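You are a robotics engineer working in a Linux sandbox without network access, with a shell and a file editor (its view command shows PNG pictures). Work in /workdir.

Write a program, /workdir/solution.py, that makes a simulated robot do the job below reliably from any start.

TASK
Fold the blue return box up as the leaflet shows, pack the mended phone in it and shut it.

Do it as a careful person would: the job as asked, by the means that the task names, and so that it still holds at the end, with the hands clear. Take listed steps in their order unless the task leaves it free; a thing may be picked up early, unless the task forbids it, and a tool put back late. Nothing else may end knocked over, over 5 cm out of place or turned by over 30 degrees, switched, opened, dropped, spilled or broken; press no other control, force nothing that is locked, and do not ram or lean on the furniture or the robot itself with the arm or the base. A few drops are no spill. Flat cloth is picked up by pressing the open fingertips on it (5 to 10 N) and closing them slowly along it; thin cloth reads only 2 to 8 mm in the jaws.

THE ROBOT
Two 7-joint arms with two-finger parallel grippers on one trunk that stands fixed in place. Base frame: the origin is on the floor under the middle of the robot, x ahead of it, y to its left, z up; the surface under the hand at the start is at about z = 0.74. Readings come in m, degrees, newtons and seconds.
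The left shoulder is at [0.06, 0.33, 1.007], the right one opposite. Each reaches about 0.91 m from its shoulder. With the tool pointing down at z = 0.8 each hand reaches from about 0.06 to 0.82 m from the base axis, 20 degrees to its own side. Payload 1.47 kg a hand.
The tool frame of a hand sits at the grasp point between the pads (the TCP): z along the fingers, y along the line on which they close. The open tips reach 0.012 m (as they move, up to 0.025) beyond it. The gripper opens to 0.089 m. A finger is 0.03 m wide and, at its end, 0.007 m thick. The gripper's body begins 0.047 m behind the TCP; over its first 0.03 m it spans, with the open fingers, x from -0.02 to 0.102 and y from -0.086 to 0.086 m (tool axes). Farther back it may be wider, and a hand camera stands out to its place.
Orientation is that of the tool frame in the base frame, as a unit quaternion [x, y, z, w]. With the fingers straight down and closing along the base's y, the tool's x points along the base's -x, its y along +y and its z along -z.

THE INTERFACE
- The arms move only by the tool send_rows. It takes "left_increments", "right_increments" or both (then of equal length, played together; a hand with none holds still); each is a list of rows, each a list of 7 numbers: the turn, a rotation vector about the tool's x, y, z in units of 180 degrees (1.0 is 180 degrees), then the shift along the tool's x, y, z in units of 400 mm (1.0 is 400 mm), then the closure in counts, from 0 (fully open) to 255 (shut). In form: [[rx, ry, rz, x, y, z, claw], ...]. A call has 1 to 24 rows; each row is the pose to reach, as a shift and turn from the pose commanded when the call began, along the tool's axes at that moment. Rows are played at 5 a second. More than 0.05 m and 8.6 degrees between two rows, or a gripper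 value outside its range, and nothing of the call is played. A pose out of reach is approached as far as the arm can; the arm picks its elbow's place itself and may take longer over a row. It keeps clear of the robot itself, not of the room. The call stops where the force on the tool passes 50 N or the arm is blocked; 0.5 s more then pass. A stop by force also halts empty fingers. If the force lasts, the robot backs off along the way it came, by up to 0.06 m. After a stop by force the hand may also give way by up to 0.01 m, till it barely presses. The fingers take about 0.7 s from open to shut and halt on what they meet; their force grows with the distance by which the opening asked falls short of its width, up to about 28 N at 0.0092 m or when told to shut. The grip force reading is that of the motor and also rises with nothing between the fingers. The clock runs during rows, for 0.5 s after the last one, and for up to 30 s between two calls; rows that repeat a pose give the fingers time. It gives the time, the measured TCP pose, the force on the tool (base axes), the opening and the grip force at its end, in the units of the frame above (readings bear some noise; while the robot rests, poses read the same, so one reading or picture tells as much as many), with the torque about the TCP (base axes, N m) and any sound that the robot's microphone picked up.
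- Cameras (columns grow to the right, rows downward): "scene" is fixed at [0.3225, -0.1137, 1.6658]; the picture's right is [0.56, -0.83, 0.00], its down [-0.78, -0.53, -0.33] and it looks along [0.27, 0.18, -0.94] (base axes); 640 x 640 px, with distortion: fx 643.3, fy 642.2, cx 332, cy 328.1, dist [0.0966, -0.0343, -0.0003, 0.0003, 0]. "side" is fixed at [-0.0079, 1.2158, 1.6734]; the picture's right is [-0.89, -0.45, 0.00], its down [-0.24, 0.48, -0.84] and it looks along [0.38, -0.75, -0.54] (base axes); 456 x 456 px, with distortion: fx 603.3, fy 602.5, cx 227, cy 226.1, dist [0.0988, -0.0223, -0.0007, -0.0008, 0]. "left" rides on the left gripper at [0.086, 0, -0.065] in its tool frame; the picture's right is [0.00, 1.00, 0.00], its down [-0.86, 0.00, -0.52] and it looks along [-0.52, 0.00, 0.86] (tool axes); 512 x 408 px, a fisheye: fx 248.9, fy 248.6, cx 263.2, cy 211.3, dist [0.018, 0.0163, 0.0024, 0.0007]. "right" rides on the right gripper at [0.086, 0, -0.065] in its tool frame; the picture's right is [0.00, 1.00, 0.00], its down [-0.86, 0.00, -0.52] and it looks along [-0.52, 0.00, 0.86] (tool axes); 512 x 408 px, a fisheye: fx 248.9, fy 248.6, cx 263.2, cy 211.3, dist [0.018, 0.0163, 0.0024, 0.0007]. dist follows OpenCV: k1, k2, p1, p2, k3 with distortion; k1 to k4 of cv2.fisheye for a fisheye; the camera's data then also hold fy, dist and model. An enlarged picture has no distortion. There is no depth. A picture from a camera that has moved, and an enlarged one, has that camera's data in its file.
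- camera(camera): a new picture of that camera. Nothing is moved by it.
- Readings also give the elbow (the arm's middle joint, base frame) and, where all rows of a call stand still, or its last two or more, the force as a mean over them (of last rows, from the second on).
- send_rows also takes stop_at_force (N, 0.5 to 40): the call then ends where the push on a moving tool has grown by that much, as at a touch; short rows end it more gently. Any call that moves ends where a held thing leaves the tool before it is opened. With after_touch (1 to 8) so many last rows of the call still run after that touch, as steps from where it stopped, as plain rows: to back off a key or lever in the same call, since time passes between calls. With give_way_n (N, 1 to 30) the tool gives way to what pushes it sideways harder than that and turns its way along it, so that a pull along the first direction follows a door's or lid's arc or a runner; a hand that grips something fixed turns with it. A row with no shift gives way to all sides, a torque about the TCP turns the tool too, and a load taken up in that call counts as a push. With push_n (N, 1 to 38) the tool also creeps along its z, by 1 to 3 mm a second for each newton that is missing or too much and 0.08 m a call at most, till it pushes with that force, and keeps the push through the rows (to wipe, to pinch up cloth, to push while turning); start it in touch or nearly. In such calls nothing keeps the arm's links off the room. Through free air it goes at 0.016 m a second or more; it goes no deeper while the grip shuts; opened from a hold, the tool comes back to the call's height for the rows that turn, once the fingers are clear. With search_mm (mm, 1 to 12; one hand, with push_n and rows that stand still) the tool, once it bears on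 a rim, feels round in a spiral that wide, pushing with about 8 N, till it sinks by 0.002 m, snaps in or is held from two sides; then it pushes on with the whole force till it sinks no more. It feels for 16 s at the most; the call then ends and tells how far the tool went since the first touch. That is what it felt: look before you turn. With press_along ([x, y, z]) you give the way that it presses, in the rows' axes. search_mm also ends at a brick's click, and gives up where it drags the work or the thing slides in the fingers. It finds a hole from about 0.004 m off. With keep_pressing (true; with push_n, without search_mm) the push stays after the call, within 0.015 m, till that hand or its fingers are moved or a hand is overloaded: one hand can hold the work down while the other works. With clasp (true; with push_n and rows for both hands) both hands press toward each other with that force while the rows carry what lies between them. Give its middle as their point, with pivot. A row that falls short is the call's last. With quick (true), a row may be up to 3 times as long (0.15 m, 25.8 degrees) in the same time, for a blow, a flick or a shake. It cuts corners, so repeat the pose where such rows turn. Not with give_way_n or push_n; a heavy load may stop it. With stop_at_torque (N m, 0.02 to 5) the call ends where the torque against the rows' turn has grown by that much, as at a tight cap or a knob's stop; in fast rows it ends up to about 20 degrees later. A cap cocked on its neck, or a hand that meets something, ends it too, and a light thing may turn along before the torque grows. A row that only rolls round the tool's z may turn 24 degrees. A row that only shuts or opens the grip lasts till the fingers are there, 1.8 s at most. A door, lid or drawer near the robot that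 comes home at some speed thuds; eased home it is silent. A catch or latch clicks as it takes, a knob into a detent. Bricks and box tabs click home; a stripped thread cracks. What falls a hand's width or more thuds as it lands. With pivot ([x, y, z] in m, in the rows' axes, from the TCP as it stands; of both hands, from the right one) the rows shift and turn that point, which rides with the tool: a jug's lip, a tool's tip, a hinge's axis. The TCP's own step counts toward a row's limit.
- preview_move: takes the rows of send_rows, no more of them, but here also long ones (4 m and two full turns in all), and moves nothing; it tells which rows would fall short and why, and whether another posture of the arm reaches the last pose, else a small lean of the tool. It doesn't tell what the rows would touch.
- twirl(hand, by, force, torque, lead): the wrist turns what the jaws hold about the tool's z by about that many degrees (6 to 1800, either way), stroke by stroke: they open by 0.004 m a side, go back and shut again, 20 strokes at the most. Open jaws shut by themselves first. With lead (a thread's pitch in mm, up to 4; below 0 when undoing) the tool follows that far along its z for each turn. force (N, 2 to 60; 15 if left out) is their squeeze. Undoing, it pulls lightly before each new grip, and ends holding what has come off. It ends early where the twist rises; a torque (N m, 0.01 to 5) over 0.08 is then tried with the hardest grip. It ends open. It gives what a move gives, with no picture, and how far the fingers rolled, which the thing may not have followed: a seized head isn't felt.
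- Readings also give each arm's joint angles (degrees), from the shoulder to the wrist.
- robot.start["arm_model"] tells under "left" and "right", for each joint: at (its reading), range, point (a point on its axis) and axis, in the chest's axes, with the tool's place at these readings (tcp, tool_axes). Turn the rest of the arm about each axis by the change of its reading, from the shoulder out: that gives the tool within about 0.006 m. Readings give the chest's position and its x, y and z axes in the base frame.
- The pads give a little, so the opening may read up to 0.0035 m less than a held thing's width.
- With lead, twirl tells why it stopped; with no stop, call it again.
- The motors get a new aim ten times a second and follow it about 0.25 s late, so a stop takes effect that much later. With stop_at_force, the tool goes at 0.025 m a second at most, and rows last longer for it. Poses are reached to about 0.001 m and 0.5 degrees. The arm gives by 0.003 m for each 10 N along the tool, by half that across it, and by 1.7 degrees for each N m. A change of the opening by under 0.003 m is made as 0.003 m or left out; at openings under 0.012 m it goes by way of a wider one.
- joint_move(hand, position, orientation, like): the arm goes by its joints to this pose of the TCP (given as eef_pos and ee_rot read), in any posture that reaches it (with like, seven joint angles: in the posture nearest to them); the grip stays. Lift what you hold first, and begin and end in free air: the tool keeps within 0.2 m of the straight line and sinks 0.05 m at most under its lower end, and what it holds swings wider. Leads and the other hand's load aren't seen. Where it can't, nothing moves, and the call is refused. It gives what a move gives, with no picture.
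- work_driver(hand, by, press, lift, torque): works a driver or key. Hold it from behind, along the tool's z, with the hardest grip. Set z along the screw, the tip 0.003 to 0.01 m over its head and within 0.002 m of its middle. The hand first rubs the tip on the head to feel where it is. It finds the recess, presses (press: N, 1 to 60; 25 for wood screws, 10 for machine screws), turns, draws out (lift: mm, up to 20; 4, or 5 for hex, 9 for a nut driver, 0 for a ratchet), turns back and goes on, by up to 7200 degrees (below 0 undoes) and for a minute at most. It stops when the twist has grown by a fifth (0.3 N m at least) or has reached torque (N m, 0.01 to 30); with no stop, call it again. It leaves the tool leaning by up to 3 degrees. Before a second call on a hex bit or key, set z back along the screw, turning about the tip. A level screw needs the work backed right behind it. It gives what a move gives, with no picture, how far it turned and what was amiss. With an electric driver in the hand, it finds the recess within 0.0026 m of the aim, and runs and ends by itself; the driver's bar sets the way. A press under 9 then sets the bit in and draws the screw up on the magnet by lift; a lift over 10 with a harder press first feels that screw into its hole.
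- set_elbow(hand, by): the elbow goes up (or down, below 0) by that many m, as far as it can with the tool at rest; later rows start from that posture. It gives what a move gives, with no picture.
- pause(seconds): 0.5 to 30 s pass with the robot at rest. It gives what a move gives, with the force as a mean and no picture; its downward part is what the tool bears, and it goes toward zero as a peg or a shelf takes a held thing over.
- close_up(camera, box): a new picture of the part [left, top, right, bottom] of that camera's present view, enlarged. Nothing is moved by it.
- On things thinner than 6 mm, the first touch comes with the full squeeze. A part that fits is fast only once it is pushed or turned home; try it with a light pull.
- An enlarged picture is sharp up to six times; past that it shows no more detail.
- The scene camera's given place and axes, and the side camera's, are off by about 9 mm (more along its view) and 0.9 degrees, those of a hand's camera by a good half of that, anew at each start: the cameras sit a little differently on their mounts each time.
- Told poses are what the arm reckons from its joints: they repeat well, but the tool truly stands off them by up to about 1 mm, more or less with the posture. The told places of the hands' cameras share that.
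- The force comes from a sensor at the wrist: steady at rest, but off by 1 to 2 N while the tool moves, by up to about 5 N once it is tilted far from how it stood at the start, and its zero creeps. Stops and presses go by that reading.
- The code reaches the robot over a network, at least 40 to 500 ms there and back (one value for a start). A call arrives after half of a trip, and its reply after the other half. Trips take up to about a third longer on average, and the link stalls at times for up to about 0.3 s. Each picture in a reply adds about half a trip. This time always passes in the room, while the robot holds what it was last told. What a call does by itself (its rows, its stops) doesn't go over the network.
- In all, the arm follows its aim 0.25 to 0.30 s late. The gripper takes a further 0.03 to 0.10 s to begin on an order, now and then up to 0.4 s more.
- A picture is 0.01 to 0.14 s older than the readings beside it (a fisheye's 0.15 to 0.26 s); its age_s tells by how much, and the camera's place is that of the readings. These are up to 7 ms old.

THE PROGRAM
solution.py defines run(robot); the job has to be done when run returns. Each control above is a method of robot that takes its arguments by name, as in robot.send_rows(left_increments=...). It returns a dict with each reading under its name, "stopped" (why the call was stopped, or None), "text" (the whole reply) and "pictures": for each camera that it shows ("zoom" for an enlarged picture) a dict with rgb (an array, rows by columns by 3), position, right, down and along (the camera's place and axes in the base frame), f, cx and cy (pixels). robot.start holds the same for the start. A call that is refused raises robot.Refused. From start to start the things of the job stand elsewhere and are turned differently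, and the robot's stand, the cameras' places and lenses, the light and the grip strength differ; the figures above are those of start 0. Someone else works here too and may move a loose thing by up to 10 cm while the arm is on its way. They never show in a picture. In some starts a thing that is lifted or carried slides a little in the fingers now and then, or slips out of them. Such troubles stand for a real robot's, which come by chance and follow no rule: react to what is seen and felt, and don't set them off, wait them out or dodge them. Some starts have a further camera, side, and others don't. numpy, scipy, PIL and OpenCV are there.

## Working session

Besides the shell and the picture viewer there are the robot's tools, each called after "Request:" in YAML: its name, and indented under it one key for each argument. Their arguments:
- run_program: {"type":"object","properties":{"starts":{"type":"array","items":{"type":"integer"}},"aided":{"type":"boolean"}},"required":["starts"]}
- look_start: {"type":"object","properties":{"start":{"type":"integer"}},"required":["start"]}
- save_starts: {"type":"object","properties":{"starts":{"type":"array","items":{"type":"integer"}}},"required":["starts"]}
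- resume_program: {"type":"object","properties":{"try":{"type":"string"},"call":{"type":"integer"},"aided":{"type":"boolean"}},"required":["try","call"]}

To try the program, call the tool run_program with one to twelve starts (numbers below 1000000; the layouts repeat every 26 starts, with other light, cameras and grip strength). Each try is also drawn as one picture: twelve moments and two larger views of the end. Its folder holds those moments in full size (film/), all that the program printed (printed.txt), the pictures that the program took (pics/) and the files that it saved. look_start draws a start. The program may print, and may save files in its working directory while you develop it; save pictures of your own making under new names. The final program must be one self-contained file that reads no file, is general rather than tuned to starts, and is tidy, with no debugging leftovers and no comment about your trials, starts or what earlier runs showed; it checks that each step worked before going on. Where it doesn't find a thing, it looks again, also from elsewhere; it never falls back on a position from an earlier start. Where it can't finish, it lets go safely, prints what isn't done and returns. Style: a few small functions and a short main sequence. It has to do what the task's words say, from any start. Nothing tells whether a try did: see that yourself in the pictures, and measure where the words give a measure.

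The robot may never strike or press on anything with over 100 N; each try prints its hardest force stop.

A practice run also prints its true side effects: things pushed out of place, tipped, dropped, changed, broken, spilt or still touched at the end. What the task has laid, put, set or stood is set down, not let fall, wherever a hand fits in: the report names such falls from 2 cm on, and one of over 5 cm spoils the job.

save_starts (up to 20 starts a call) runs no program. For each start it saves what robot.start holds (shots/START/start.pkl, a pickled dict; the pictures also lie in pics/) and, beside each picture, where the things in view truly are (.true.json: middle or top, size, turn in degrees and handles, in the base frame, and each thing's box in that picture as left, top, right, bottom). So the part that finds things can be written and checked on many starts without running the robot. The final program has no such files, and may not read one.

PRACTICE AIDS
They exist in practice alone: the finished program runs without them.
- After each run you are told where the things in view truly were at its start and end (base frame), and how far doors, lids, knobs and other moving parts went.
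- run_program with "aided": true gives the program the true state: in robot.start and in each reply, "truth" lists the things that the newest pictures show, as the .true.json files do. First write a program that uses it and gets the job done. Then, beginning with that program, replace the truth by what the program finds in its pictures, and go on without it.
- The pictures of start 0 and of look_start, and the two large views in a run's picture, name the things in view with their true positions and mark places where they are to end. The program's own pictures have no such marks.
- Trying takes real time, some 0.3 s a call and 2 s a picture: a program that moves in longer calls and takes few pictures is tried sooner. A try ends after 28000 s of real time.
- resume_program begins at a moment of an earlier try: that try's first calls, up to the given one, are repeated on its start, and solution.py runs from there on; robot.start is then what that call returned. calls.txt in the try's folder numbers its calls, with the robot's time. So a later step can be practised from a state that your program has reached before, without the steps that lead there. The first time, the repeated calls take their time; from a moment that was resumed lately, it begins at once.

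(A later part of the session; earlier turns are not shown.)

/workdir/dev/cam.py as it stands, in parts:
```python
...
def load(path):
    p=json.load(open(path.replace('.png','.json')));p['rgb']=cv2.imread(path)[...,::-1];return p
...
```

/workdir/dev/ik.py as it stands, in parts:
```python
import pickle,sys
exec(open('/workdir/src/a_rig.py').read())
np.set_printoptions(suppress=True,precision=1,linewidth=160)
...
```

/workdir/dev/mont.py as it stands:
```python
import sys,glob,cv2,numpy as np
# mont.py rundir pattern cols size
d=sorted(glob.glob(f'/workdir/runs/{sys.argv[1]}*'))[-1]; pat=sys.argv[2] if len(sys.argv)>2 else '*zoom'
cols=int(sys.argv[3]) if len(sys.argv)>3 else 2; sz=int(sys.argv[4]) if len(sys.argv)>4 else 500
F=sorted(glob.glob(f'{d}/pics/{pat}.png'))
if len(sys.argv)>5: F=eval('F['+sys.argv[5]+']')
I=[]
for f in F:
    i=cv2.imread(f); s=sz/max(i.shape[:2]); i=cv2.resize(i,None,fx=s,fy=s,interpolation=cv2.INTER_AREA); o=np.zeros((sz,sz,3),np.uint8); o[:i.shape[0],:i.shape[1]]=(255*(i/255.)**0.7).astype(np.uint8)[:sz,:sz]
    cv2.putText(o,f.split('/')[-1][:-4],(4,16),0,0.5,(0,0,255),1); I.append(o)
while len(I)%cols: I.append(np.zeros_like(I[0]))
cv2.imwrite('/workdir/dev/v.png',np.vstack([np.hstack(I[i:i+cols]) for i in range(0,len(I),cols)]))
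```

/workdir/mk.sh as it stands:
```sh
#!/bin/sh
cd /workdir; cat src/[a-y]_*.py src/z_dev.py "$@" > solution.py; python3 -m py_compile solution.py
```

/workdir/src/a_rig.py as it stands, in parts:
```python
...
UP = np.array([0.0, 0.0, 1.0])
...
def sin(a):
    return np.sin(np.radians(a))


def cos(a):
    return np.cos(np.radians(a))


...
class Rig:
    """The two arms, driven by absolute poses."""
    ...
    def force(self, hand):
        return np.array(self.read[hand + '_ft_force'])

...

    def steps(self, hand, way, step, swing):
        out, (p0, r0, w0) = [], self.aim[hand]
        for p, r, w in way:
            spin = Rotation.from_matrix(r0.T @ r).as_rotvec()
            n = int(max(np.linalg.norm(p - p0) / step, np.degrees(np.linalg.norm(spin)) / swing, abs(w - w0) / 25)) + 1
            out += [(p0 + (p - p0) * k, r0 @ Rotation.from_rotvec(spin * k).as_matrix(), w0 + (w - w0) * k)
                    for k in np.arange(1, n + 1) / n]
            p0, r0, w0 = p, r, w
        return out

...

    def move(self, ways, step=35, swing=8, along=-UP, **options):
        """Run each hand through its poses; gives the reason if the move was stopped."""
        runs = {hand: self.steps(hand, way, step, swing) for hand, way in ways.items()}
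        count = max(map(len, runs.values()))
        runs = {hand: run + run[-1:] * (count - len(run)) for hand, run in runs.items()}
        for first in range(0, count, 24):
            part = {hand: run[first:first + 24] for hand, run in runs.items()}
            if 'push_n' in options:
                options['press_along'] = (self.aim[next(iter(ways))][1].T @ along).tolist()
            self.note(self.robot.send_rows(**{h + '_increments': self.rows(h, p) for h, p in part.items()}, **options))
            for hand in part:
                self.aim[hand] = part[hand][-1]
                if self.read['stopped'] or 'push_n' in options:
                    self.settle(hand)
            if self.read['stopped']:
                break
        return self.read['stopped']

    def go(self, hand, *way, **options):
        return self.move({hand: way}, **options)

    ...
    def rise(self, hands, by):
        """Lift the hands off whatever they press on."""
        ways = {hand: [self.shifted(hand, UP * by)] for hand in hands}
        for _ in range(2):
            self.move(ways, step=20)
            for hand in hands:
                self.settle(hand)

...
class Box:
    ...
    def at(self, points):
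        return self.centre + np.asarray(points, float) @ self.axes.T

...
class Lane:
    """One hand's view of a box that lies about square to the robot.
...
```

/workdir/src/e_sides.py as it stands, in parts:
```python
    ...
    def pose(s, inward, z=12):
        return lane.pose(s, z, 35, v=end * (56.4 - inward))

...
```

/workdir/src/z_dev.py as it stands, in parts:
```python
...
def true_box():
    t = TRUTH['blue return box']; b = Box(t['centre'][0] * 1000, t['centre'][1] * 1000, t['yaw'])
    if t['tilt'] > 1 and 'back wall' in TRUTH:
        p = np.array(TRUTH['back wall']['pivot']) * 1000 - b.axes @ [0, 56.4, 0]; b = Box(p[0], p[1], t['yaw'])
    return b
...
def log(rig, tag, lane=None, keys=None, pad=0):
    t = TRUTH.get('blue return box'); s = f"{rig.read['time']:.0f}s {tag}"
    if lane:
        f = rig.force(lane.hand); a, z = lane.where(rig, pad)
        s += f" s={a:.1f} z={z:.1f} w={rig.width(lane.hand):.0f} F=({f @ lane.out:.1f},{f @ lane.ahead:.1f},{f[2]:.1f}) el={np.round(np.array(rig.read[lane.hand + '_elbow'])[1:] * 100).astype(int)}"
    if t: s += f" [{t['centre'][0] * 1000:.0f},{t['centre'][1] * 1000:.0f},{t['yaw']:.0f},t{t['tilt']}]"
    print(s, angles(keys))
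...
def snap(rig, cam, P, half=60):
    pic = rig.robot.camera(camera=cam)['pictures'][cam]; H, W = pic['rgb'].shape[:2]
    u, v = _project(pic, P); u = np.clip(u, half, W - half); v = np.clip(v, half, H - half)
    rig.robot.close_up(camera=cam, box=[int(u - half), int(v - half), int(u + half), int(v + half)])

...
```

View /workdir/dev/v.png

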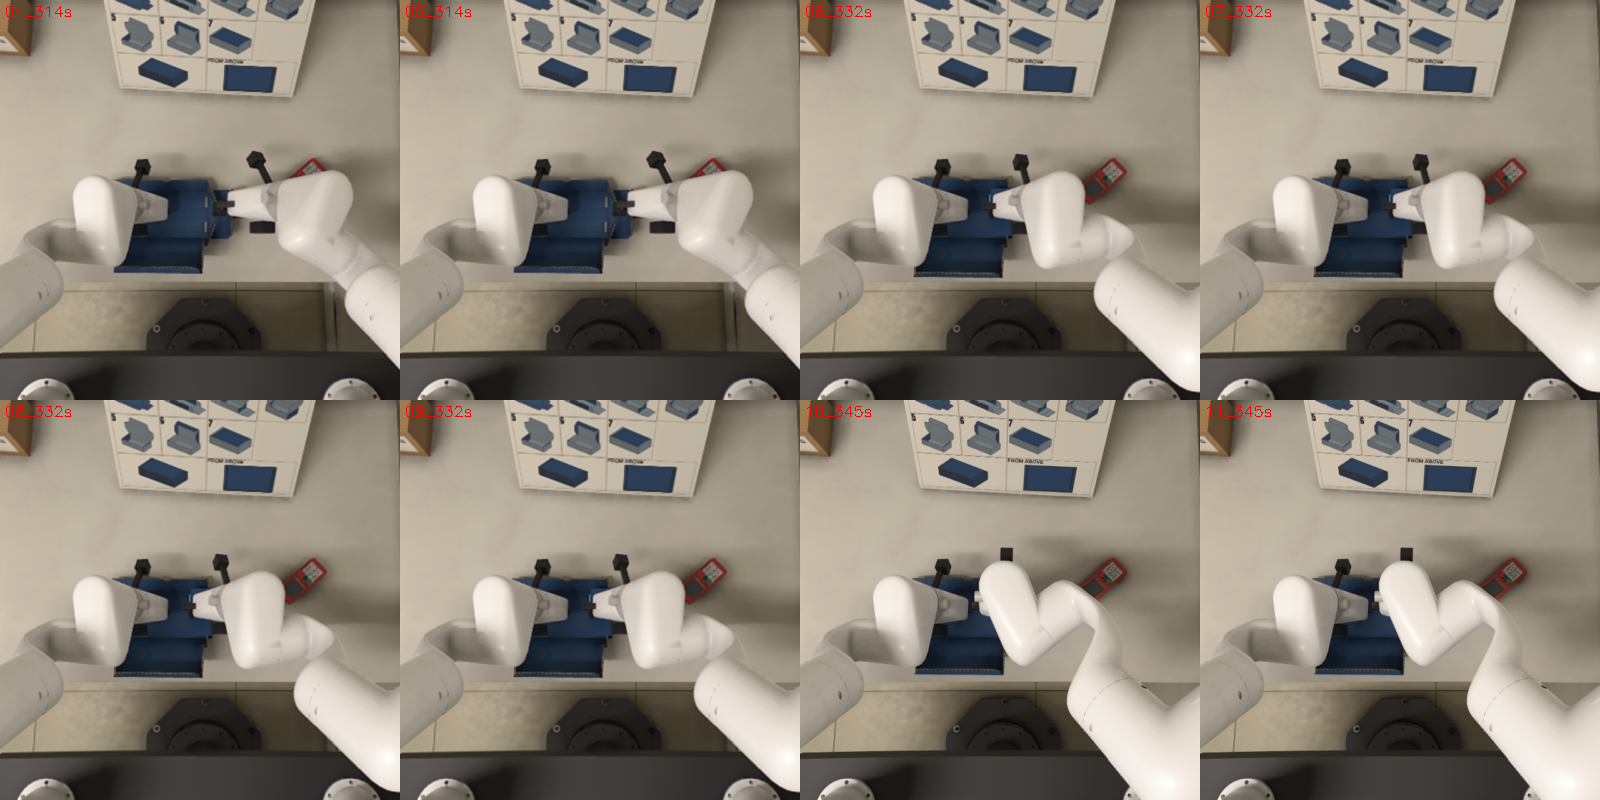

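```bash
cd /workdir && grep -n "32[0-9]\.\|31[89]\." runs/036_start6/calls.txt; cat > dev/l3.py <<'EOF'
def roll_pose(lane, wall, fold, radius, lean, width):
    point = np.array([98.3, 1.5])
    for length, angle in ((47.9, wall), (7, wall + fold / 2), (radius, wall + fold)):
        point = point + length * np.array([cos(angle), sin(angle)])
    d = wall + fold
    lead = 1.5 + (6.5 if width else 6.5) * max(sin(d + lean), 0)
    return lane.pose(point[0] + lead * sin(d), point[1] - lead * cos(d), lean, width, -1)

def run(robot):
    global K
    rig = Rig(robot); K = 'fw bw lfe lbe low lwt liw'
    W = Lane(true_box(), 'right')
    rig.go('right', *[roll_pose(W, *p) for p in ((10, 25, 36, 35, 0), (25, 35, 36, 35, 0), (45, 45, 36, 35, 0), (60, 60, 36, 30, 0), (68, 75, 36, 25, 10))], step=12); log(rig, 'up', W, K, -1)
    for p in ((72, 90, 36, 15, 62), (75, 105, 36, 10, 62), (76, 118, 36, 5, 62), (77, 130, 36, 5, 62), (78, 142, 36, 0, 62), (80, 152, 36, 0, 62), (82, 162, 36, 0, 50)):
        rig.go('right', roll_pose(W, *p), step=8); log(rig, f'roll {p[:2]}', W, K, -1)
    snap(rig, 'right', W.box.at((-90, 0, 30)), 110)
    for w in (30, 20, 12):
        rig.go('right', *[W.pose(95, 17, 0, w)] * 2, step=5); log(rig, f'pinch {w}', W, K)
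    rig.go('right', *[W.pose(95, 17, 0, 0)] * 3); log(rig, f'pinch 0', W, K)
    snap(rig, 'right', W.box.at((-90, 0, 30)), 110)
    rig.go('right', W.pose(95, 17, 0, 40)); log(rig, f'open', W, K)
    rig.rise(['right'], 70); log(rig, f'free', W, K)
    snap(rig, 'right', W.box.at((-90, 0, 30)), 110)
EOF
./mk.sh dev/l3.py
```

```text
139:139 318.2 s send_rows
140:140 318.3 s camera
141:141 319.8 s send_rows
142:142 320.9 s send_rows
143:143 322.5 s send_rows
144:144 327.2 s send_rows
145:145 328.3 s send_rows
146:146 329.3 s send_rows
```

Request:
resume_program:
  try: "036_start6"
  call: 143
  aided: true

```text
start 6: the program ran to its end; ended at 345 s after 21 calls; force stops 1, the hardest at 50 N; side effects: return box is still touched; picture: runs/037_start6/film.png
truly, at the start (base frame, m): blue return box middle [0.458, 0.104, 0.741], turned -96.0 degrees; mended phone middle [0.56, -0.242, 0.748], turned 41.0 degrees; blue return box inside top [0.462, 0.104, 0.743], turned -96.0 degrees; blue return box left inner wall middle [0.475, 0.28, 0.741], turned to 0.0 degrees (shut 90.0, open 0.0); blue return box left wall top middle [0.473, 0.253, 0.741], turned to 0.0 degrees (shut 90.0, open 0.0); blue return box left outer wall middle [0.47, 0.226, 0.741], turned to 0.0 degrees (shut 90.0, open 0.0); blue return box left back ear middle [0.548, 0.215, 0.741], turned to 0.0 degrees (shut 90.0, open 0.0); blue return box right inner wall middle [0.44, -0.072, 0.741], turned to 0.0 degrees (shut 90.0, open 0.0); blue return box left front ear middle [0.391, 0.231, 0.741], turned to -0.0 degrees (shut 90.0, open 0.0); blue return box left lid wing middle [0.629, 0.192, 0.741], turned to 0.0 degrees (shut 90.0, open 0.0); blue return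 box right wall top middle [0.443, -0.045, 0.741], turned to 0.0 degrees (shut 90.0, open 0.0); blue return box right outer wall middle [0.445, -0.018, 0.741], turned to 0.0 degrees (shut 90.0, open 0.0); blue return box back wall middle [0.538, 0.096, 0.741], turned to -0.0 degrees (shut 90.0, open 0.0); blue return box right front ear middle [0.367, -0.007, 0.741], turned to -0.0 degrees (shut 90.0, open 0.0); blue return box right back ear middle [0.525, -0.022, 0.741], turned to 0.0 degrees (shut 90.0, open 0.0); blue return box front wall middle [0.378, 0.112, 0.741], turned to 0.0 degrees (shut 90.0, open 0.0)
truly, at the end (base frame, m): blue return box middle [0.482, 0.057, 0.741], turned 89.0 degrees; mended phone middle [0.56, -0.242, 0.748], turned 41.0 degrees; blue return box inside top [0.478, 0.057, 0.743], turned 89.0 degrees; blue return box left inner wall middle [0.479, -0.049, 0.803], turned to 49.1 degrees (shut 90.0, open 0.0); blue return box left wall top middle [0.478, -0.068, 0.785], turned to 37.1 degrees (shut 90.0, open 0.0); blue return box back wall middle [0.416, 0.058, 0.764], turned to 67.7 degrees (shut 90.0, open 0.0); blue return box front wall middle [0.548, 0.055, 0.763], turned to 66.6 degrees (shut 90.0, open 0.0); blue return box right outer wall middle [0.485, 0.179, 0.742], turned to 0.6 degrees (shut 90.0, open 0.0); blue return box left back ear middle [0.436, -0.044, 0.772], turned to 74.9 degrees (shut 90.0, open 0.0); blue return box left front ear middle [0.523, -0.047, 0.772], turned to 72.7 degrees (shut 90.0, open 0.0); blue return box left outer wall middle [0.479, -0.055, 0.762], turned to 56.4 degrees (shut 90.0, open 0.0); blue return box left lid wing middle [0.39, -0.029, 0.843], turned to 87.2 degrees (shut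 90.0, open 0.0); blue return box right back ear middle [0.42, 0.178, 0.763], turned to 0.2 degrees (shut 90.0, open 0.0); blue return box right front ear middle [0.55, 0.174, 0.762], turned to 0.1 degrees (shut 90.0, open 0.0); blue return box right wall top middle [0.485, 0.206, 0.742], turned to -0.1 degrees (shut 90.0, open 0.0); blue return box right lid wing middle [0.395, 0.146, 0.843], turned to 88.9 degrees (shut 90.0, open 0.0)
truly, parts that move: blue return box left inner wall turns from 90 (shut) to 0 (open) degrees: 0 at the start, 0 to 87.4 on the way, 49.1 at the end; blue return box left wall top turns from 90 (shut) to 0 (open) degrees: 0 at the start, 0 to 75.9 on the way, 37.1 at the end; blue return box left outer wall turns from 90 (shut) to 0 (open) degrees: 0 at the start, 0 to 99.3 on the way, 56.4 at the end; blue return box left back ear turns from 90 (shut) to 0 (open) degrees: 0 at the start, 0 to 130.5 on the way, 74.9 at the end; blue return box right inner wall turns from 90 (shut) to 0 (open) degrees: 0 at the start, 0 to 0 on the way, 0 at the end; blue return box left front ear turns from 90 (shut) to 0 (open) degrees: -0 at the start, -0 to 122.1 on the way, 72.7 at the end; blue return box left lid wing turns from 90 (shut) to 0 (open) degrees: 0 at the start, 0 to 87.5 on the way, 87.2 at the end; blue return box right wall top turns from 90 (shut) to 0 (open) degrees: 0 at the start, -0.1 to 0 on the way, -0.1 at the end
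327s up s=87.0 z=76.7 w=10 F=(1.0,-1.0,1.5) el=[-29 128] [483,76,89,t0] fw=66 bw=64 lfe=78 lbe=78 low=68 lwt=62 liw=10
328s roll (72, 90) s=77.0 z=66.5 w=62 F=(1.1,-0.3,2.3) el=[-28 127] [483,76,89,t0] fw=65 bw=64 lfe=85 lbe=85 low=71 lwt=76 liw=10
329s roll (75, 105) s=67.2 z=60.0 w=63 F=(-0.6,-1.2,7.4) el=[-27 127] [483,76,89,t0] fw=65 bw=64 lfe=100 lbe=101 low=80 lwt=64 liw=26
330s roll (76, 118) s=64.5 z=53.6 w=63 F=(-2.5,-2.5,10.7) el=[-26 126] [483,76,89,t0] fw=65 bw=65 lfe=105 lbe=105 low=85 lwt=41 liw=58
331s roll (77, 130) s=62.3 z=50.6 w=64 F=(-4.6,-3.7,16.5) el=[-26 126] [483,76,89,t0] fw=66 bw=66 lfe=110 lbe=110 low=88 lwt=30 liw=70
332s roll (78, 142) s=58.8 z=47.7 w=66 F=(-9.5,-4.8,20.2) el=[-25 126] [483,76,89,t0] fw=68 bw=68 lfe=118 lbe=119 low=94 lwt=24 liw=77
333s roll (80, 152) s=57.4 z=46.3 w=67 F=(-12.5,-6.3,25.0) el=[-25 126] [483,76,89,t0] fw=70 bw=69 lfe=122 lbe=123 low=96 lwt=20 liw=81
  STOP stopped in row 1 (left hand): the force on the tool passed its limit at 50 N (the readings are from 
334s roll (82, 162) s=60.6 z=46.3 w=50 F=(-0.0,0.9,4.2) el=[-25 126] [485,68,89,t0] fw=71 bw=71 lfe=110 lbe=129 low=96 lwt=36 liw=62
337s pinch 30 s=81.7 z=42.3 w=39 F=(-3.4,-8.7,41.9) el=[-24 125] [485,68,89,t0] fw=69 bw=72 lfe=117 lbe=130 low=99 lwt=18 liw=82
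338s pinch 20 s=81.7 z=42.3 w=39 F=(-3.5,-8.7,42.0) el=[-24 125] [485,68,89,t0] fw=68 bw=73 lfe=117 lbe=130 low=99 lwt=17 liw=83
339s pinch 12 s=81.8 z=42.3 w=38 F=(-3.7,-8.6,42.0) el=[-24 125] [485,68,89,t0] fw=68 bw=73 lfe=117 lbe=130 low=99 lwt=17 liw=84
340s pinch 0 s=81.9 z=42.3 w=38 F=(-3.8,-7.3,41.5) el=[-24 126] [485,68,89,t0] fw=68 bw=73 lfe=117 lbe=130 low=99 lwt=16 liw=84
342s open s=85.3 z=36.5 w=55 F=(-5.3,-2.2,28.0) el=[-24 125] [486,60,89,t0] fw=68 bw=73 lfe=114 lbe=128 low=99 lwt=14 liw=87
  STOP stopped in row 3 (right hand): the held thing left the tool; the commanded pose is now the measured 
345s free s=96.8 z=78.5 w=40 F=(0.0,-0.4,0.2) el=[-25 127] [482,57,89,t0] fw=67 bw=68 lfe=73 lbe=75 low=56 lwt=37 liw=49
```

```bash
cd /workdir && python3 dev/mont.py 037 '*zoom' 3 520
```

```text
(no output)
```

View /workdir/dev/v.png

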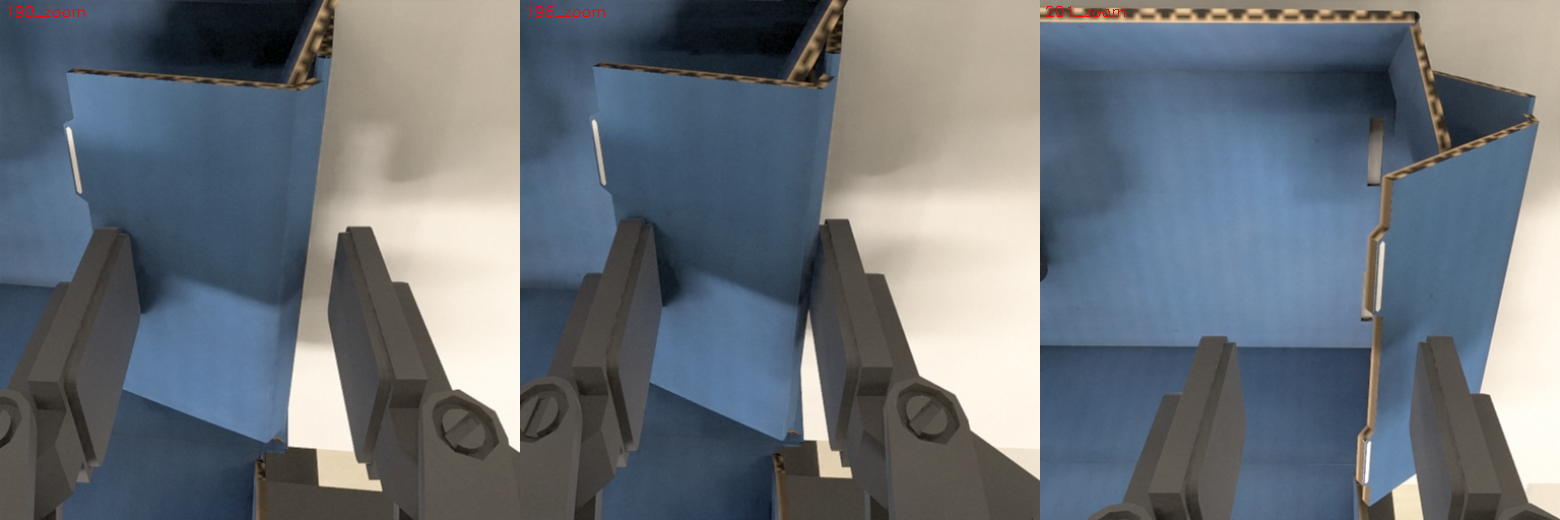

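```bash
cd /workdir && grep -h "fw=14[0-9]" runs/*/printed.txt | head -5; cat > dev/l3.py <<'EOF'
def roll_pose(lane, wall, fold, radius, lean, width):
    point = np.array([98.3, 1.5])
    for length, angle in ((47.9, wall), (7, wall + fold / 2), (radius, wall + fold)):
        point = point + length * np.array([cos(angle), sin(angle)])
    d = wall + fold
    lead = 1.5 + (6.5 if width else 6.5) * max(sin(d + lean), 0)
    return lane.pose(point[0] + lead * sin(d), point[1] - lead * cos(d), lean, width, -1)

def run(robot):
    global K
    rig = Rig(robot); K = 'fw bw lfe lbe low lwt liw'
    W = Lane(true_box(), 'right'); R = 39
    rig.go('right', *[roll_pose(W, *p) for p in ((10, 25, R, 35, 0), (25, 35, R, 35, 0), (45, 45, R, 35, 0), (65, 50, R, 30, 0))], step=12); log(rig, 'up', W, K, -1)
    for p in ((80, 52, R, 20, 62), (84, 64, R, 15, 70), (82, 80, R, 10, 70), (78, 96, R, 10, 70), (73, 112, R, 5, 70), (70, 128, R, 5, 70), (70, 142, R, 0, 70), (73, 153, R, 0, 62), (80, 162, R, 0, 50)):
        rig.go('right', roll_pose(W, *p), step=8); log(rig, f'roll {p[:2]}', W, K, -1)
        if rig.force('right')[2] > 22: break
    snap(rig, 'right', W.box.at((-90, 0, 30)), 110)
    if rig.force('right')[2] < 22:
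        for w in (30, 20, 12):
            rig.go('right', *[W.pose(95, 17, 0, w)] * 2, step=5); log(rig, f'pinch {w}', W, K)
        rig.go('right', *[W.pose(95, 17, 0, 0)] * 3); log(rig, f'pinch 0', W, K)
        snap(rig, 'right', W.box.at((-90, 0, 30)), 110)
        rig.go('right', W.pose(95, 17, 0, 40)); log(rig, f'open', W, K)
    rig.rise(['right'], 70); log(rig, f'free', W, K)
    snap(rig, 'right', W.box.at((-90, 0, 30)), 110)
EOF
./mk.sh dev/l3.py
```

```text
135s push s=33.2 z=22.0 w=0 F=(9.9,-4.5,9.7) el=[-29 125] [507,52,-3,t0] fw=140 bw=13 l=0 tf=0
136s push s=30.9 z=19.8 w=0 F=(13.4,-6.1,15.3) el=[-29 125] [507,52,-3,t0] fw=146 bw=13 l=0 tf=0
137s push s=29.8 z=18.2 w=0 F=(14.1,-7.4,18.4) el=[-29 125] [507,52,-3,t0] fw=149 bw=13 l=0 tf=0
```

Request:
resume_program:
  try: "036_start6"
  call: 143
  aided: true

```text
start 6: the program ran to its end; ended at 351 s after 23 calls; force stops 0; side effects: return box is still touched; return box left inner is still touched; picture: runs/038_start6/film.png
truly, at the start (base frame, m): blue return box middle [0.458, 0.104, 0.741], turned -96.0 degrees; mended phone middle [0.56, -0.242, 0.748], turned 41.0 degrees; blue return box inside top [0.462, 0.104, 0.743], turned -96.0 degrees; blue return box left inner wall middle [0.475, 0.28, 0.741], turned to 0.0 degrees (shut 90.0, open 0.0); blue return box left wall top middle [0.473, 0.253, 0.741], turned to 0.0 degrees (shut 90.0, open 0.0); blue return box left outer wall middle [0.47, 0.226, 0.741], turned to 0.0 degrees (shut 90.0, open 0.0); blue return box left back ear middle [0.548, 0.215, 0.741], turned to 0.0 degrees (shut 90.0, open 0.0); blue return box right inner wall middle [0.44, -0.072, 0.741], turned to 0.0 degrees (shut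 90.0, open 0.0); blue return box left front ear middle [0.391, 0.231, 0.741], turned to -0.0 degrees (shut 90.0, open 0.0); blue return box left lid wing middle [0.629, 0.192, 0.741], turned to 0.0 degrees (shut 90.0, open 0.0); blue return box right wall top middle [0.443, -0.045, 0.741], turned to 0.0 degrees (shut 90.0, open 0.0); blue return box right outer wall middle [0.445, -0.018, 0.741], turned to 0.0 degrees (shut 90.0, open 0.0); blue return box back wall middle [0.538, 0.096, 0.741], turned to -0.0 degrees (shut 90.0, open 0.0); blue return box right front ear middle [0.367, -0.007, 0.741], turned to -0.0 degrees (shut 90.0, open 0.0); blue return box right back ear middle [0.525, -0.022, 0.741], turned to 0.0 degrees (shut 90.0, open 0.0); blue return box front wall middle [0.378, 0.112, 0.741], turned to 0.0 degrees (shut 90.0, open 0.0)
truly, at the end (base frame, m): blue return box middle [0.486, 0.087, 0.741], turned 89.0 degrees; mended phone middle [0.56, -0.242, 0.748], turned 41.0 degrees; blue return box inside top [0.482, 0.087, 0.743], turned 89.0 degrees; blue return box left inner wall middle [0.483, -0.033, 0.816], turned to 2.3 degrees (shut 90.0, open 0.0); blue return box left wall top middle [0.483, -0.029, 0.79], turned to 8.3 degrees (shut 90.0, open 0.0); blue return box back wall middle [0.418, 0.088, 0.763], turned to 62.7 degrees (shut 90.0, open 0.0); blue return box front wall middle [0.552, 0.086, 0.763], turned to 64.3 degrees (shut 90.0, open 0.0); blue return box left outer wall middle [0.484, -0.02, 0.764], turned to 69.6 degrees (shut 90.0, open 0.0); blue return box left back ear middle [0.438, -0.012, 0.773], turned to 78.6 degrees (shut 90.0, open 0.0); blue return box left front ear middle [0.528, -0.013, 0.772], turned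 to 79.1 degrees (shut 90.0, open 0.0); blue return box left lid wing middle [0.386, 0.001, 0.84], turned to 87.3 degrees (shut 90.0, open 0.0); blue return box right outer wall middle [0.488, 0.209, 0.742], turned to 0.1 degrees (shut 90.0, open 0.0); blue return box right back ear middle [0.421, 0.208, 0.762], turned to 0.2 degrees (shut 90.0, open 0.0); blue return box lid middle [0.375, 0.089, 0.829], turned to -8.6 degrees (shut 90.0, open 0.0); blue return box right front ear middle [0.554, 0.205, 0.762], turned to 0.1 degrees (shut 90.0, open 0.0); blue return box right wall top middle [0.488, 0.237, 0.742], turned to -0.0 degrees (shut 90.0, open 0.0)
truly, parts that move: blue return box left inner wall turns from 90 (shut) to 0 (open) degrees: 0 at the start, -10 to 7.3 on the way, 2.3 at the end; blue return box left wall top turns from 90 (shut) to 0 (open) degrees: 0 at the start, -17.7 to 49 on the way, 8.3 at the end; blue return box left outer wall turns from 90 (shut) to 0 (open) degrees: 0 at the start, 0 to 95.5 on the way, 69.6 at the end; blue return box left back ear turns from 90 (shut) to 0 (open) degrees: 0 at the start, 0 to 101.5 on the way, 78.6 at the end; blue return box right inner wall turns from 90 (shut) to 0 (open) degrees: 0 at the start, 0 to 0 on the way, 0 at the end; blue return box left front ear turns from 90 (shut) to 0 (open) degrees: -0 at the start, -0 to 102.1 on the way, 79.1 at the end; blue return box left lid wing turns from 90 (shut) to 0 (open) degrees: 0 at the start, 0 to 87.4 on the way, 87.3 at the end; blue return box right wall top turns from 90 (shut) to 0 (open) degrees: 0 at the start, 0 to 0 on the way, -0 at the end
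326s up s=107.0 z=89.3 w=0 F=(1.6,-0.7,0.3) el=[-30 128] [483,76,89,t0] fw=66 bw=64 lfe=73 lbe=72 low=58 lwt=49 liw=7
327s roll (80, 52) s=82.0 z=87.1 w=62 F=(0.6,-0.2,0.8) el=[-29 128] [483,76,89,t0] fw=66 bw=64 lfe=66 lbe=68 low=41 lwt=38 liw=4
329s roll (84, 64) s=69.1 z=78.5 w=71 F=(1.0,-0.7,0.6) el=[-28 127] [483,76,89,t0] fw=66 bw=64 lfe=66 lbe=68 low=44 lwt=37 liw=4
330s roll (82, 80) s=64.8 z=69.4 w=71 F=(1.6,-0.1,1.2) el=[-27 127] [483,76,89,t0] fw=66 bw=64 lfe=66 lbe=68 low=46 lwt=38 liw=4
331s roll (78, 96) s=65.3 z=60.2 w=71 F=(2.1,0.2,1.2) el=[-27 127] [483,76,89,t0] fw=66 bw=64 lfe=66 lbe=68 low=46 lwt=38 liw=3
332s roll (73, 112) s=68.6 z=50.5 w=70 F=(0.2,-0.4,0.1) el=[-26 126] [483,76,89,t0] fw=66 bw=64 lfe=66 lbe=68 low=44 lwt=35 liw=3
333s roll (70, 128) s=72.0 z=41.2 w=71 F=(0.5,0.0,0.4) el=[-26 126] [483,76,89,t0] fw=66 bw=64 lfe=66 lbe=68 low=40 lwt=36 liw=3
334s roll (70, 142) s=74.9 z=31.5 w=71 F=(1.0,-0.1,1.2) el=[-25 126] [483,76,89,t0] fw=66 bw=64 lfe=66 lbe=68 low=35 lwt=42 liw=6
336s roll (73, 153) s=77.7 z=23.9 w=62 F=(1.7,0.2,2.1) el=[-25 125] [483,76,89,t0] fw=66 bw=64 lfe=66 lbe=68 low=36 lwt=49 liw=7
337s roll (80, 162) s=83.2 z=19.7 w=52 F=(8.9,-1.8,9.2) el=[-24 125] [483,77,89,t0] fw=66 bw=64 lfe=66 lbe=68 low=42 lwt=48 liw=4
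340s pinch 30 s=100.2 z=24.8 w=34 F=(13.8,-3.4,17.8) el=[-24 125] [485,87,89,t0] fw=65 bw=64 lfe=71 lbe=70 low=55 lwt=38 liw=-3
342s pinch 20 s=95.4 z=29.4 w=23 F=(10.0,-4.1,23.1) el=[-24 125] [486,87,89,t0] fw=65 bw=63 lfe=79 lbe=79 low=70 lwt=22 liw=-7
344s pinch 12 s=92.9 z=30.5 w=16 F=(7.8,-4.9,23.3) el=[-24 125] [486,87,89,t0] fw=65 bw=63 lfe=85 lbe=85 low=81 lwt=6 liw=-9
345s pinch 0 s=89.6 z=30.4 w=14 F=(0.9,-0.4,19.2) el=[-24 125] [486,87,89,t0] fw=65 bw=63 lfe=90 lbe=90 low=90 lwt=-7 liw=-10
348s open s=92.6 z=29.9 w=40 F=(4.5,-2.4,20.9) el=[-24 125] [486,87,89,t0] fw=64 bw=63 lfe=102 lbe=102 low=96 lwt=-18 liw=-10
350s free s=95.3 z=85.9 w=40 F=(0.0,0.0,0.2) el=[-26 127] [486,87,89,t0] fw=64 bw=63 lfe=79 lbe=79 low=70 lwt=8 liw=2
```

```bash
cd /workdir && python3 - <<'EOF'
import re
s=open('src/a_rig.py').read()
s=s.replace("def steps(self, hand, way, step, swing):","def steps(self, hand, way, step, swing, gape):").replace("abs(w - w0) / 25)","abs(w - w0) / gape)")
s=s.replace("def move(self, ways, step=35, swing=8, along=-UP, **options):","def move(self, ways, step=35, swing=8, gape=25, along=-UP, **options):").replace("self.steps(hand, way, step, swing)","self.steps(hand, way, step, swing, gape)")
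open('src/a_rig.py','w').write(s)
s=open('dev/l3.py').read()
s=s.replace("R = 39","R = 35").replace("((10, 25, R, 35, 0), (25, 35, R, 35, 0), (45, 45, R, 35, 0), (65, 50, R, 30, 0))], step=12)","((10, 25, 32, 35, 0), (25, 35, 32, 35, 0), (45, 45, 32, 35, 24), (65, 50, 32, 30, 48))], step=12, gape=5)")
s=s.replace("((80, 52, R, 20, 62), (84, 64, R, 15, 70)","((80, 52, R, 20, 62), (84, 64, R, 15, 62)").replace(", 70)",", 62)").replace("rise(['right'], 62)","rise(['right'], 70)").replace("step=8); log","step=8, gape=5); log")
open('dev/l3.py','w').write(s)
EOF
cat dev/l3.py | tail -18; ./mk.sh dev/l3.py
```

```text
def run(robot):
    global K
    rig = Rig(robot); K = 'fw bw lfe lbe low lwt liw'
    W = Lane(true_box(), 'right'); R = 35
    rig.go('right', *[roll_pose(W, *p) for p in ((10, 25, 32, 35, 0), (25, 35, 32, 35, 0), (45, 45, 32, 35, 24), (65, 50, 32, 30, 48))], step=12, gape=5); log(rig, 'up', W, K, -1)
    for p in ((80, 52, R, 20, 62), (84, 64, R, 15, 62), (82, 80, R, 10, 62), (78, 96, R, 10, 62), (73, 112, R, 5, 62), (70, 128, R, 5, 62), (70, 142, R, 0, 62), (73, 153, R, 0, 62), (80, 162, R, 0, 50)):
        rig.go('right', roll_pose(W, *p), step=8, gape=5); log(rig, f'roll {p[:2]}', W, K, -1)
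        if rig.force('right')[2] > 22: break
    snap(rig, 'right', W.box.at((-90, 0, 30)), 110)
    if rig.force('right')[2] < 22:
        for w in (30, 20, 12):
            rig.go('right', *[W.pose(95, 17, 0, w)] * 2, step=5); log(rig, f'pinch {w}', W, K)
        rig.go('right', *[W.pose(95, 17, 0, 0)] * 3); log(rig, f'pinch 0', W, K)
        snap(rig, 'right', W.box.at((-90, 0, 30)), 110)
        rig.go('right', W.pose(95, 17, 0, 40)); log(rig, f'open', W, K)
    rig.rise(['right'], 70); log(rig, f'free', W, K)
    snap(rig, 'right', W.box.at((-90, 0, 30)), 110)
```

Request:
resume_program:
  try: "036_start6"
  call: 143
  aided: true

```text
start 6: the program ran to its end; ended at 340 s after 16 calls; force stops 1, the hardest at 50 N; side effects: return box is still touched; picture: runs/039_start6/film.png
truly, at the start (base frame, m): blue return box middle [0.458, 0.104, 0.741], turned -96.0 degrees; mended phone middle [0.56, -0.242, 0.748], turned 41.0 degrees; blue return box inside top [0.462, 0.104, 0.743], turned -96.0 degrees; blue return box left inner wall middle [0.475, 0.28, 0.741], turned to 0.0 degrees (shut 90.0, open 0.0); blue return box left wall top middle [0.473, 0.253, 0.741], turned to 0.0 degrees (shut 90.0, open 0.0); blue return box left outer wall middle [0.47, 0.226, 0.741], turned to 0.0 degrees (shut 90.0, open 0.0); blue return box left back ear middle [0.548, 0.215, 0.741], turned to 0.0 degrees (shut 90.0, open 0.0); blue return box right inner wall middle [0.44, -0.072, 0.741], turned to 0.0 degrees (shut 90.0, open 0.0); blue return box left front ear middle [0.391, 0.231, 0.741], turned to -0.0 degrees (shut 90.0, open 0.0); blue return box left lid wing middle [0.629, 0.192, 0.741], turned to 0.0 degrees (shut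 90.0, open 0.0); blue return box right wall top middle [0.443, -0.045, 0.741], turned to 0.0 degrees (shut 90.0, open 0.0); blue return box right outer wall middle [0.445, -0.018, 0.741], turned to 0.0 degrees (shut 90.0, open 0.0); blue return box back wall middle [0.538, 0.096, 0.741], turned to -0.0 degrees (shut 90.0, open 0.0); blue return box right front ear middle [0.367, -0.007, 0.741], turned to -0.0 degrees (shut 90.0, open 0.0); blue return box right back ear middle [0.525, -0.022, 0.741], turned to 0.0 degrees (shut 90.0, open 0.0); blue return box front wall middle [0.378, 0.112, 0.741], turned to 0.0 degrees (shut 90.0, open 0.0)
truly, at the end (base frame, m): blue return box middle [0.484, 0.069, 0.741], turned 89.0 degrees; mended phone middle [0.56, -0.242, 0.748], turned 41.0 degrees; blue return box inside top [0.48, 0.069, 0.743], turned 89.0 degrees; blue return box left inner wall middle [0.481, -0.046, 0.802], turned to 56.5 degrees (shut 90.0, open 0.0); blue return box back wall middle [0.417, 0.07, 0.763], turned to 65.1 degrees (shut 90.0, open 0.0); blue return box front wall middle [0.55, 0.067, 0.763], turned to 66.4 degrees (shut 90.0, open 0.0); blue return box left wall top middle [0.481, -0.062, 0.782], turned to 28.6 degrees (shut 90.0, open 0.0); blue return box left back ear middle [0.436, -0.034, 0.772], turned to 67.9 degrees (shut 90.0, open 0.0); blue return box left front ear middle [0.526, -0.036, 0.771], turned to 68.3 degrees (shut 90.0, open 0.0); blue return box left outer wall middle [0.481, -0.045, 0.76], turned to 49.7 degrees (shut 90.0, open 0.0); blue return box left lid wing middle [0.388, -0.017, 0.842], turned to 87.3 degrees (shut 90.0, open 0.0); blue return box right outer wall middle [0.487, 0.191, 0.742],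 turned to 0.5 degrees (shut 90.0, open 0.0); blue return box right back ear middle [0.421, 0.189, 0.762], turned to 0.2 degrees (shut 90.0, open 0.0); blue return box right front ear middle [0.552, 0.186, 0.762], turned to 0.1 degrees (shut 90.0, open 0.0); blue return box right wall top middle [0.487, 0.218, 0.742], turned to -0.0 degrees (shut 90.0, open 0.0); blue return box lid middle [0.377, 0.071, 0.831], turned to -8.6 degrees (shut 90.0, open 0.0)
truly, parts that move: blue return box left inner wall turns from 90 (shut) to 0 (open) degrees: 0 at the start, 0 to 105.1 on the way, 56.5 at the end; blue return box left wall top turns from 90 (shut) to 0 (open) degrees: 0 at the start, 0 to 58.1 on the way, 28.6 at the end; blue return box left outer wall turns from 90 (shut) to 0 (open) degrees: 0 at the start, 0 to 89.4 on the way, 49.7 at the end; blue return box left back ear turns from 90 (shut) to 0 (open) degrees: 0 at the start, 0 to 89.2 on the way, 67.9 at the end; blue return box right inner wall turns from 90 (shut) to 0 (open) degrees: 0 at the start, 0 to 0 on the way, 0 at the end; blue return box left front ear turns from 90 (shut) to 0 (open) degrees: -0 at the start, -0 to 89.7 on the way, 68.3 at the end; blue return box left lid wing turns from 90 (shut) to 0 (open) degrees: 0 at the start, 0 to 87.4 on the way, 87.3 at the end; blue return box right wall top turns from 90 (shut) to 0 (open) degrees: 0 at the start, 0 to 0 on the way, -0 at the end
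326s up s=109.8 z=83.3 w=48 F=(0.6,0.1,1.1) el=[-31 128] [483,76,89,t0] fw=66 bw=64 lfe=74 lbe=73 low=58 lwt=50 liw=8
327s roll (80, 52) s=84.4 z=84.3 w=62 F=(0.9,-0.5,1.0) el=[-29 128] [483,76,89,t0] fw=66 bw=64 lfe=81 lbe=81 low=73 lwt=52 liw=9
329s roll (84, 64) s=71.8 z=76.6 w=62 F=(0.7,-0.6,1.7) el=[-28 127] [483,76,89,t0] fw=66 bw=64 lfe=84 lbe=84 low=79 lwt=58 liw=10
330s roll (82, 80) s=67.0 z=69.9 w=63 F=(0.0,-0.1,4.0) el=[-27 127] [483,76,89,t0] fw=65 bw=64 lfe=86 lbe=87 low=81 lwt=56 liw=21
331s roll (78, 96) s=66.4 z=62.9 w=63 F=(-1.4,0.6,4.0) el=[-27 127] [483,76,89,t0] fw=66 bw=64 lfe=85 lbe=84 low=80 lwt=51 liw=38
332s roll (73, 112) s=67.5 z=56.0 w=64 F=(-4.1,-1.0,6.4) el=[-26 126] [483,76,89,t0] fw=66 bw=64 lfe=85 lbe=85 low=81 lwt=43 liw=55
333s roll (70, 128) s=67.2 z=50.2 w=64 F=(-7.1,-0.5,8.9) el=[-26 126] [483,76,89,t0] fw=66 bw=64 lfe=87 lbe=86 low=84 lwt=28 liw=78
334s roll (70, 142) s=66.9 z=46.5 w=65 F=(-7.7,-3.0,14.6) el=[-25 126] [483,76,89,t0] fw=66 bw=64 lfe=88 lbe=88 low=87 lwt=14 liw=96
336s roll (73, 153) s=66.5 z=42.7 w=65 F=(-9.6,-3.8,19.5) el=[-25 126] [483,76,89,t0] fw=66 bw=64 lfe=90 lbe=89 low=89 lwt=9 liw=105
337s roll (80, 162) s=65.2 z=40.2 w=54 F=(-9.3,-6.2,25.8) el=[-25 126] [483,75,89,t0] fw=66 bw=65 lfe=89 lbe=89 low=89 lwt=15 liw=102
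  STOP stopped in row 3 (left hand): the force on the tool passed its limit at 50 N (the readings are from 
340s free s=107.4 z=88.7 w=50 F=(-0.1,-0.2,0.1) el=[-26 127] [484,69,89,t0] fw=66 bw=65 lfe=68 lbe=68 low=50 lwt=29 liw=56
```

```bash
cd /workdir && python3 - <<'EOF'
import json,glob
f=sorted(glob.glob('shots/6/pics/*scene*.true.json')+glob.glob('shots/6/*scene*.true.json'))
if not f: f=sorted(glob.glob('pics/*scene*.true.json'))[:1]
print(f)
t=json.load(open(f[0]))
for x in (t if isinstance(t,list) else t.get('things',t)):
    if any(k in x['name'] for k in ('front ear','front wall','left outer','left wall top','left inner')) : print(x)
EOF
grep -l "fw=149" runs/*/printed.txt; grep -A6 "fw=149" runs/*/printed.txt | cut -c1-200 | head -12
```

```text
['shots/6/pics/000_scene.true.json']
{'name': 'blue return box left inner wall', 'centre': [0.475, 0.28, 0.741], 'handles': [[0.477, 0.296, 0.741]], 'moves': 'turns', 'axis': [0.99, -0.1, 0.0], 'pivot': [0.473, 0.257, 0.741], 'now': 0.0, 'shut_open': [90.0, 0.0], 'box': [106, 312, 149, 386]}
{'name': 'blue return box left wall top', 'centre': [0.473, 0.253, 0.741], 'moves': 'turns', 'axis': [0.99, -0.1, 0.0], 'pivot': [0.472, 0.25, 0.741], 'now': 0.0, 'shut_open': [90.0, 0.0], 'box': [138, 313, 153, 387]}
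{'name': 'blue return box left outer wall', 'centre': [0.47, 0.226, 0.741], 'moves': 'turns', 'axis': [0.99, -0.1, 0.0], 'pivot': [0.468, 0.202, 0.741], 'now': 0.0, 'shut_open': [90.0, 0.0], 'box': [142, 311, 187, 392]}
{'name': 'blue return box left front ear', 'centre': [0.391, 0.231, 0.741], 'handles': [[0.397, 0.251, 0.741]], 'moves': 'turns', 'axis': [0.99, -0.1, 0.0], 'pivot': [0.386, 0.207, 0.741], 'now': -0.0, 'shut_open': [90.0, 0.0], 'box': [139, 390, 178, 424]}
{'name': 'blue return box right front ear', 'centre': [0.367, -0.007, 0.741], 'handles': [[0.369, -0.027, 0.741]], 'moves': 'turns', 'axis': [-0.99, 0.1, 0.0], 'pivot': [0.367, 0.018, 0.741], 'now': -0.0, 'shut_open': [90.0, 0.0], 'box': [305, 407, 343, 437]}
{'name': 'blue return box front wall', 'centre': [0.378, 0.112, 0.741], 'moves': 'turns', 'axis': [0.1, 0.99, 0.0], 'pivot': [0.401, 0.11, 0.741], 'now': 0.0, 'shut_open': [90.0, 0.0], 'box': [173, 391, 309, 438]}
runs/026_start6/printed.txt
runs/026_start6/printed.txt:137s push s=29.8 z=18.2 w=0 F=(14.1,-7.4,18.4) el=[-29 125] [507,52,-3,t0] fw=149 bw=13 l=0 tf=0
runs/026_start6/printed.txt-141s rest s=115.6 z=29.4 w=0 F=(-0.1,-0.0,0.1) el=[-31 127] [507,52,-3,t0] fw=82 bw=13 l=0 tf=0
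```

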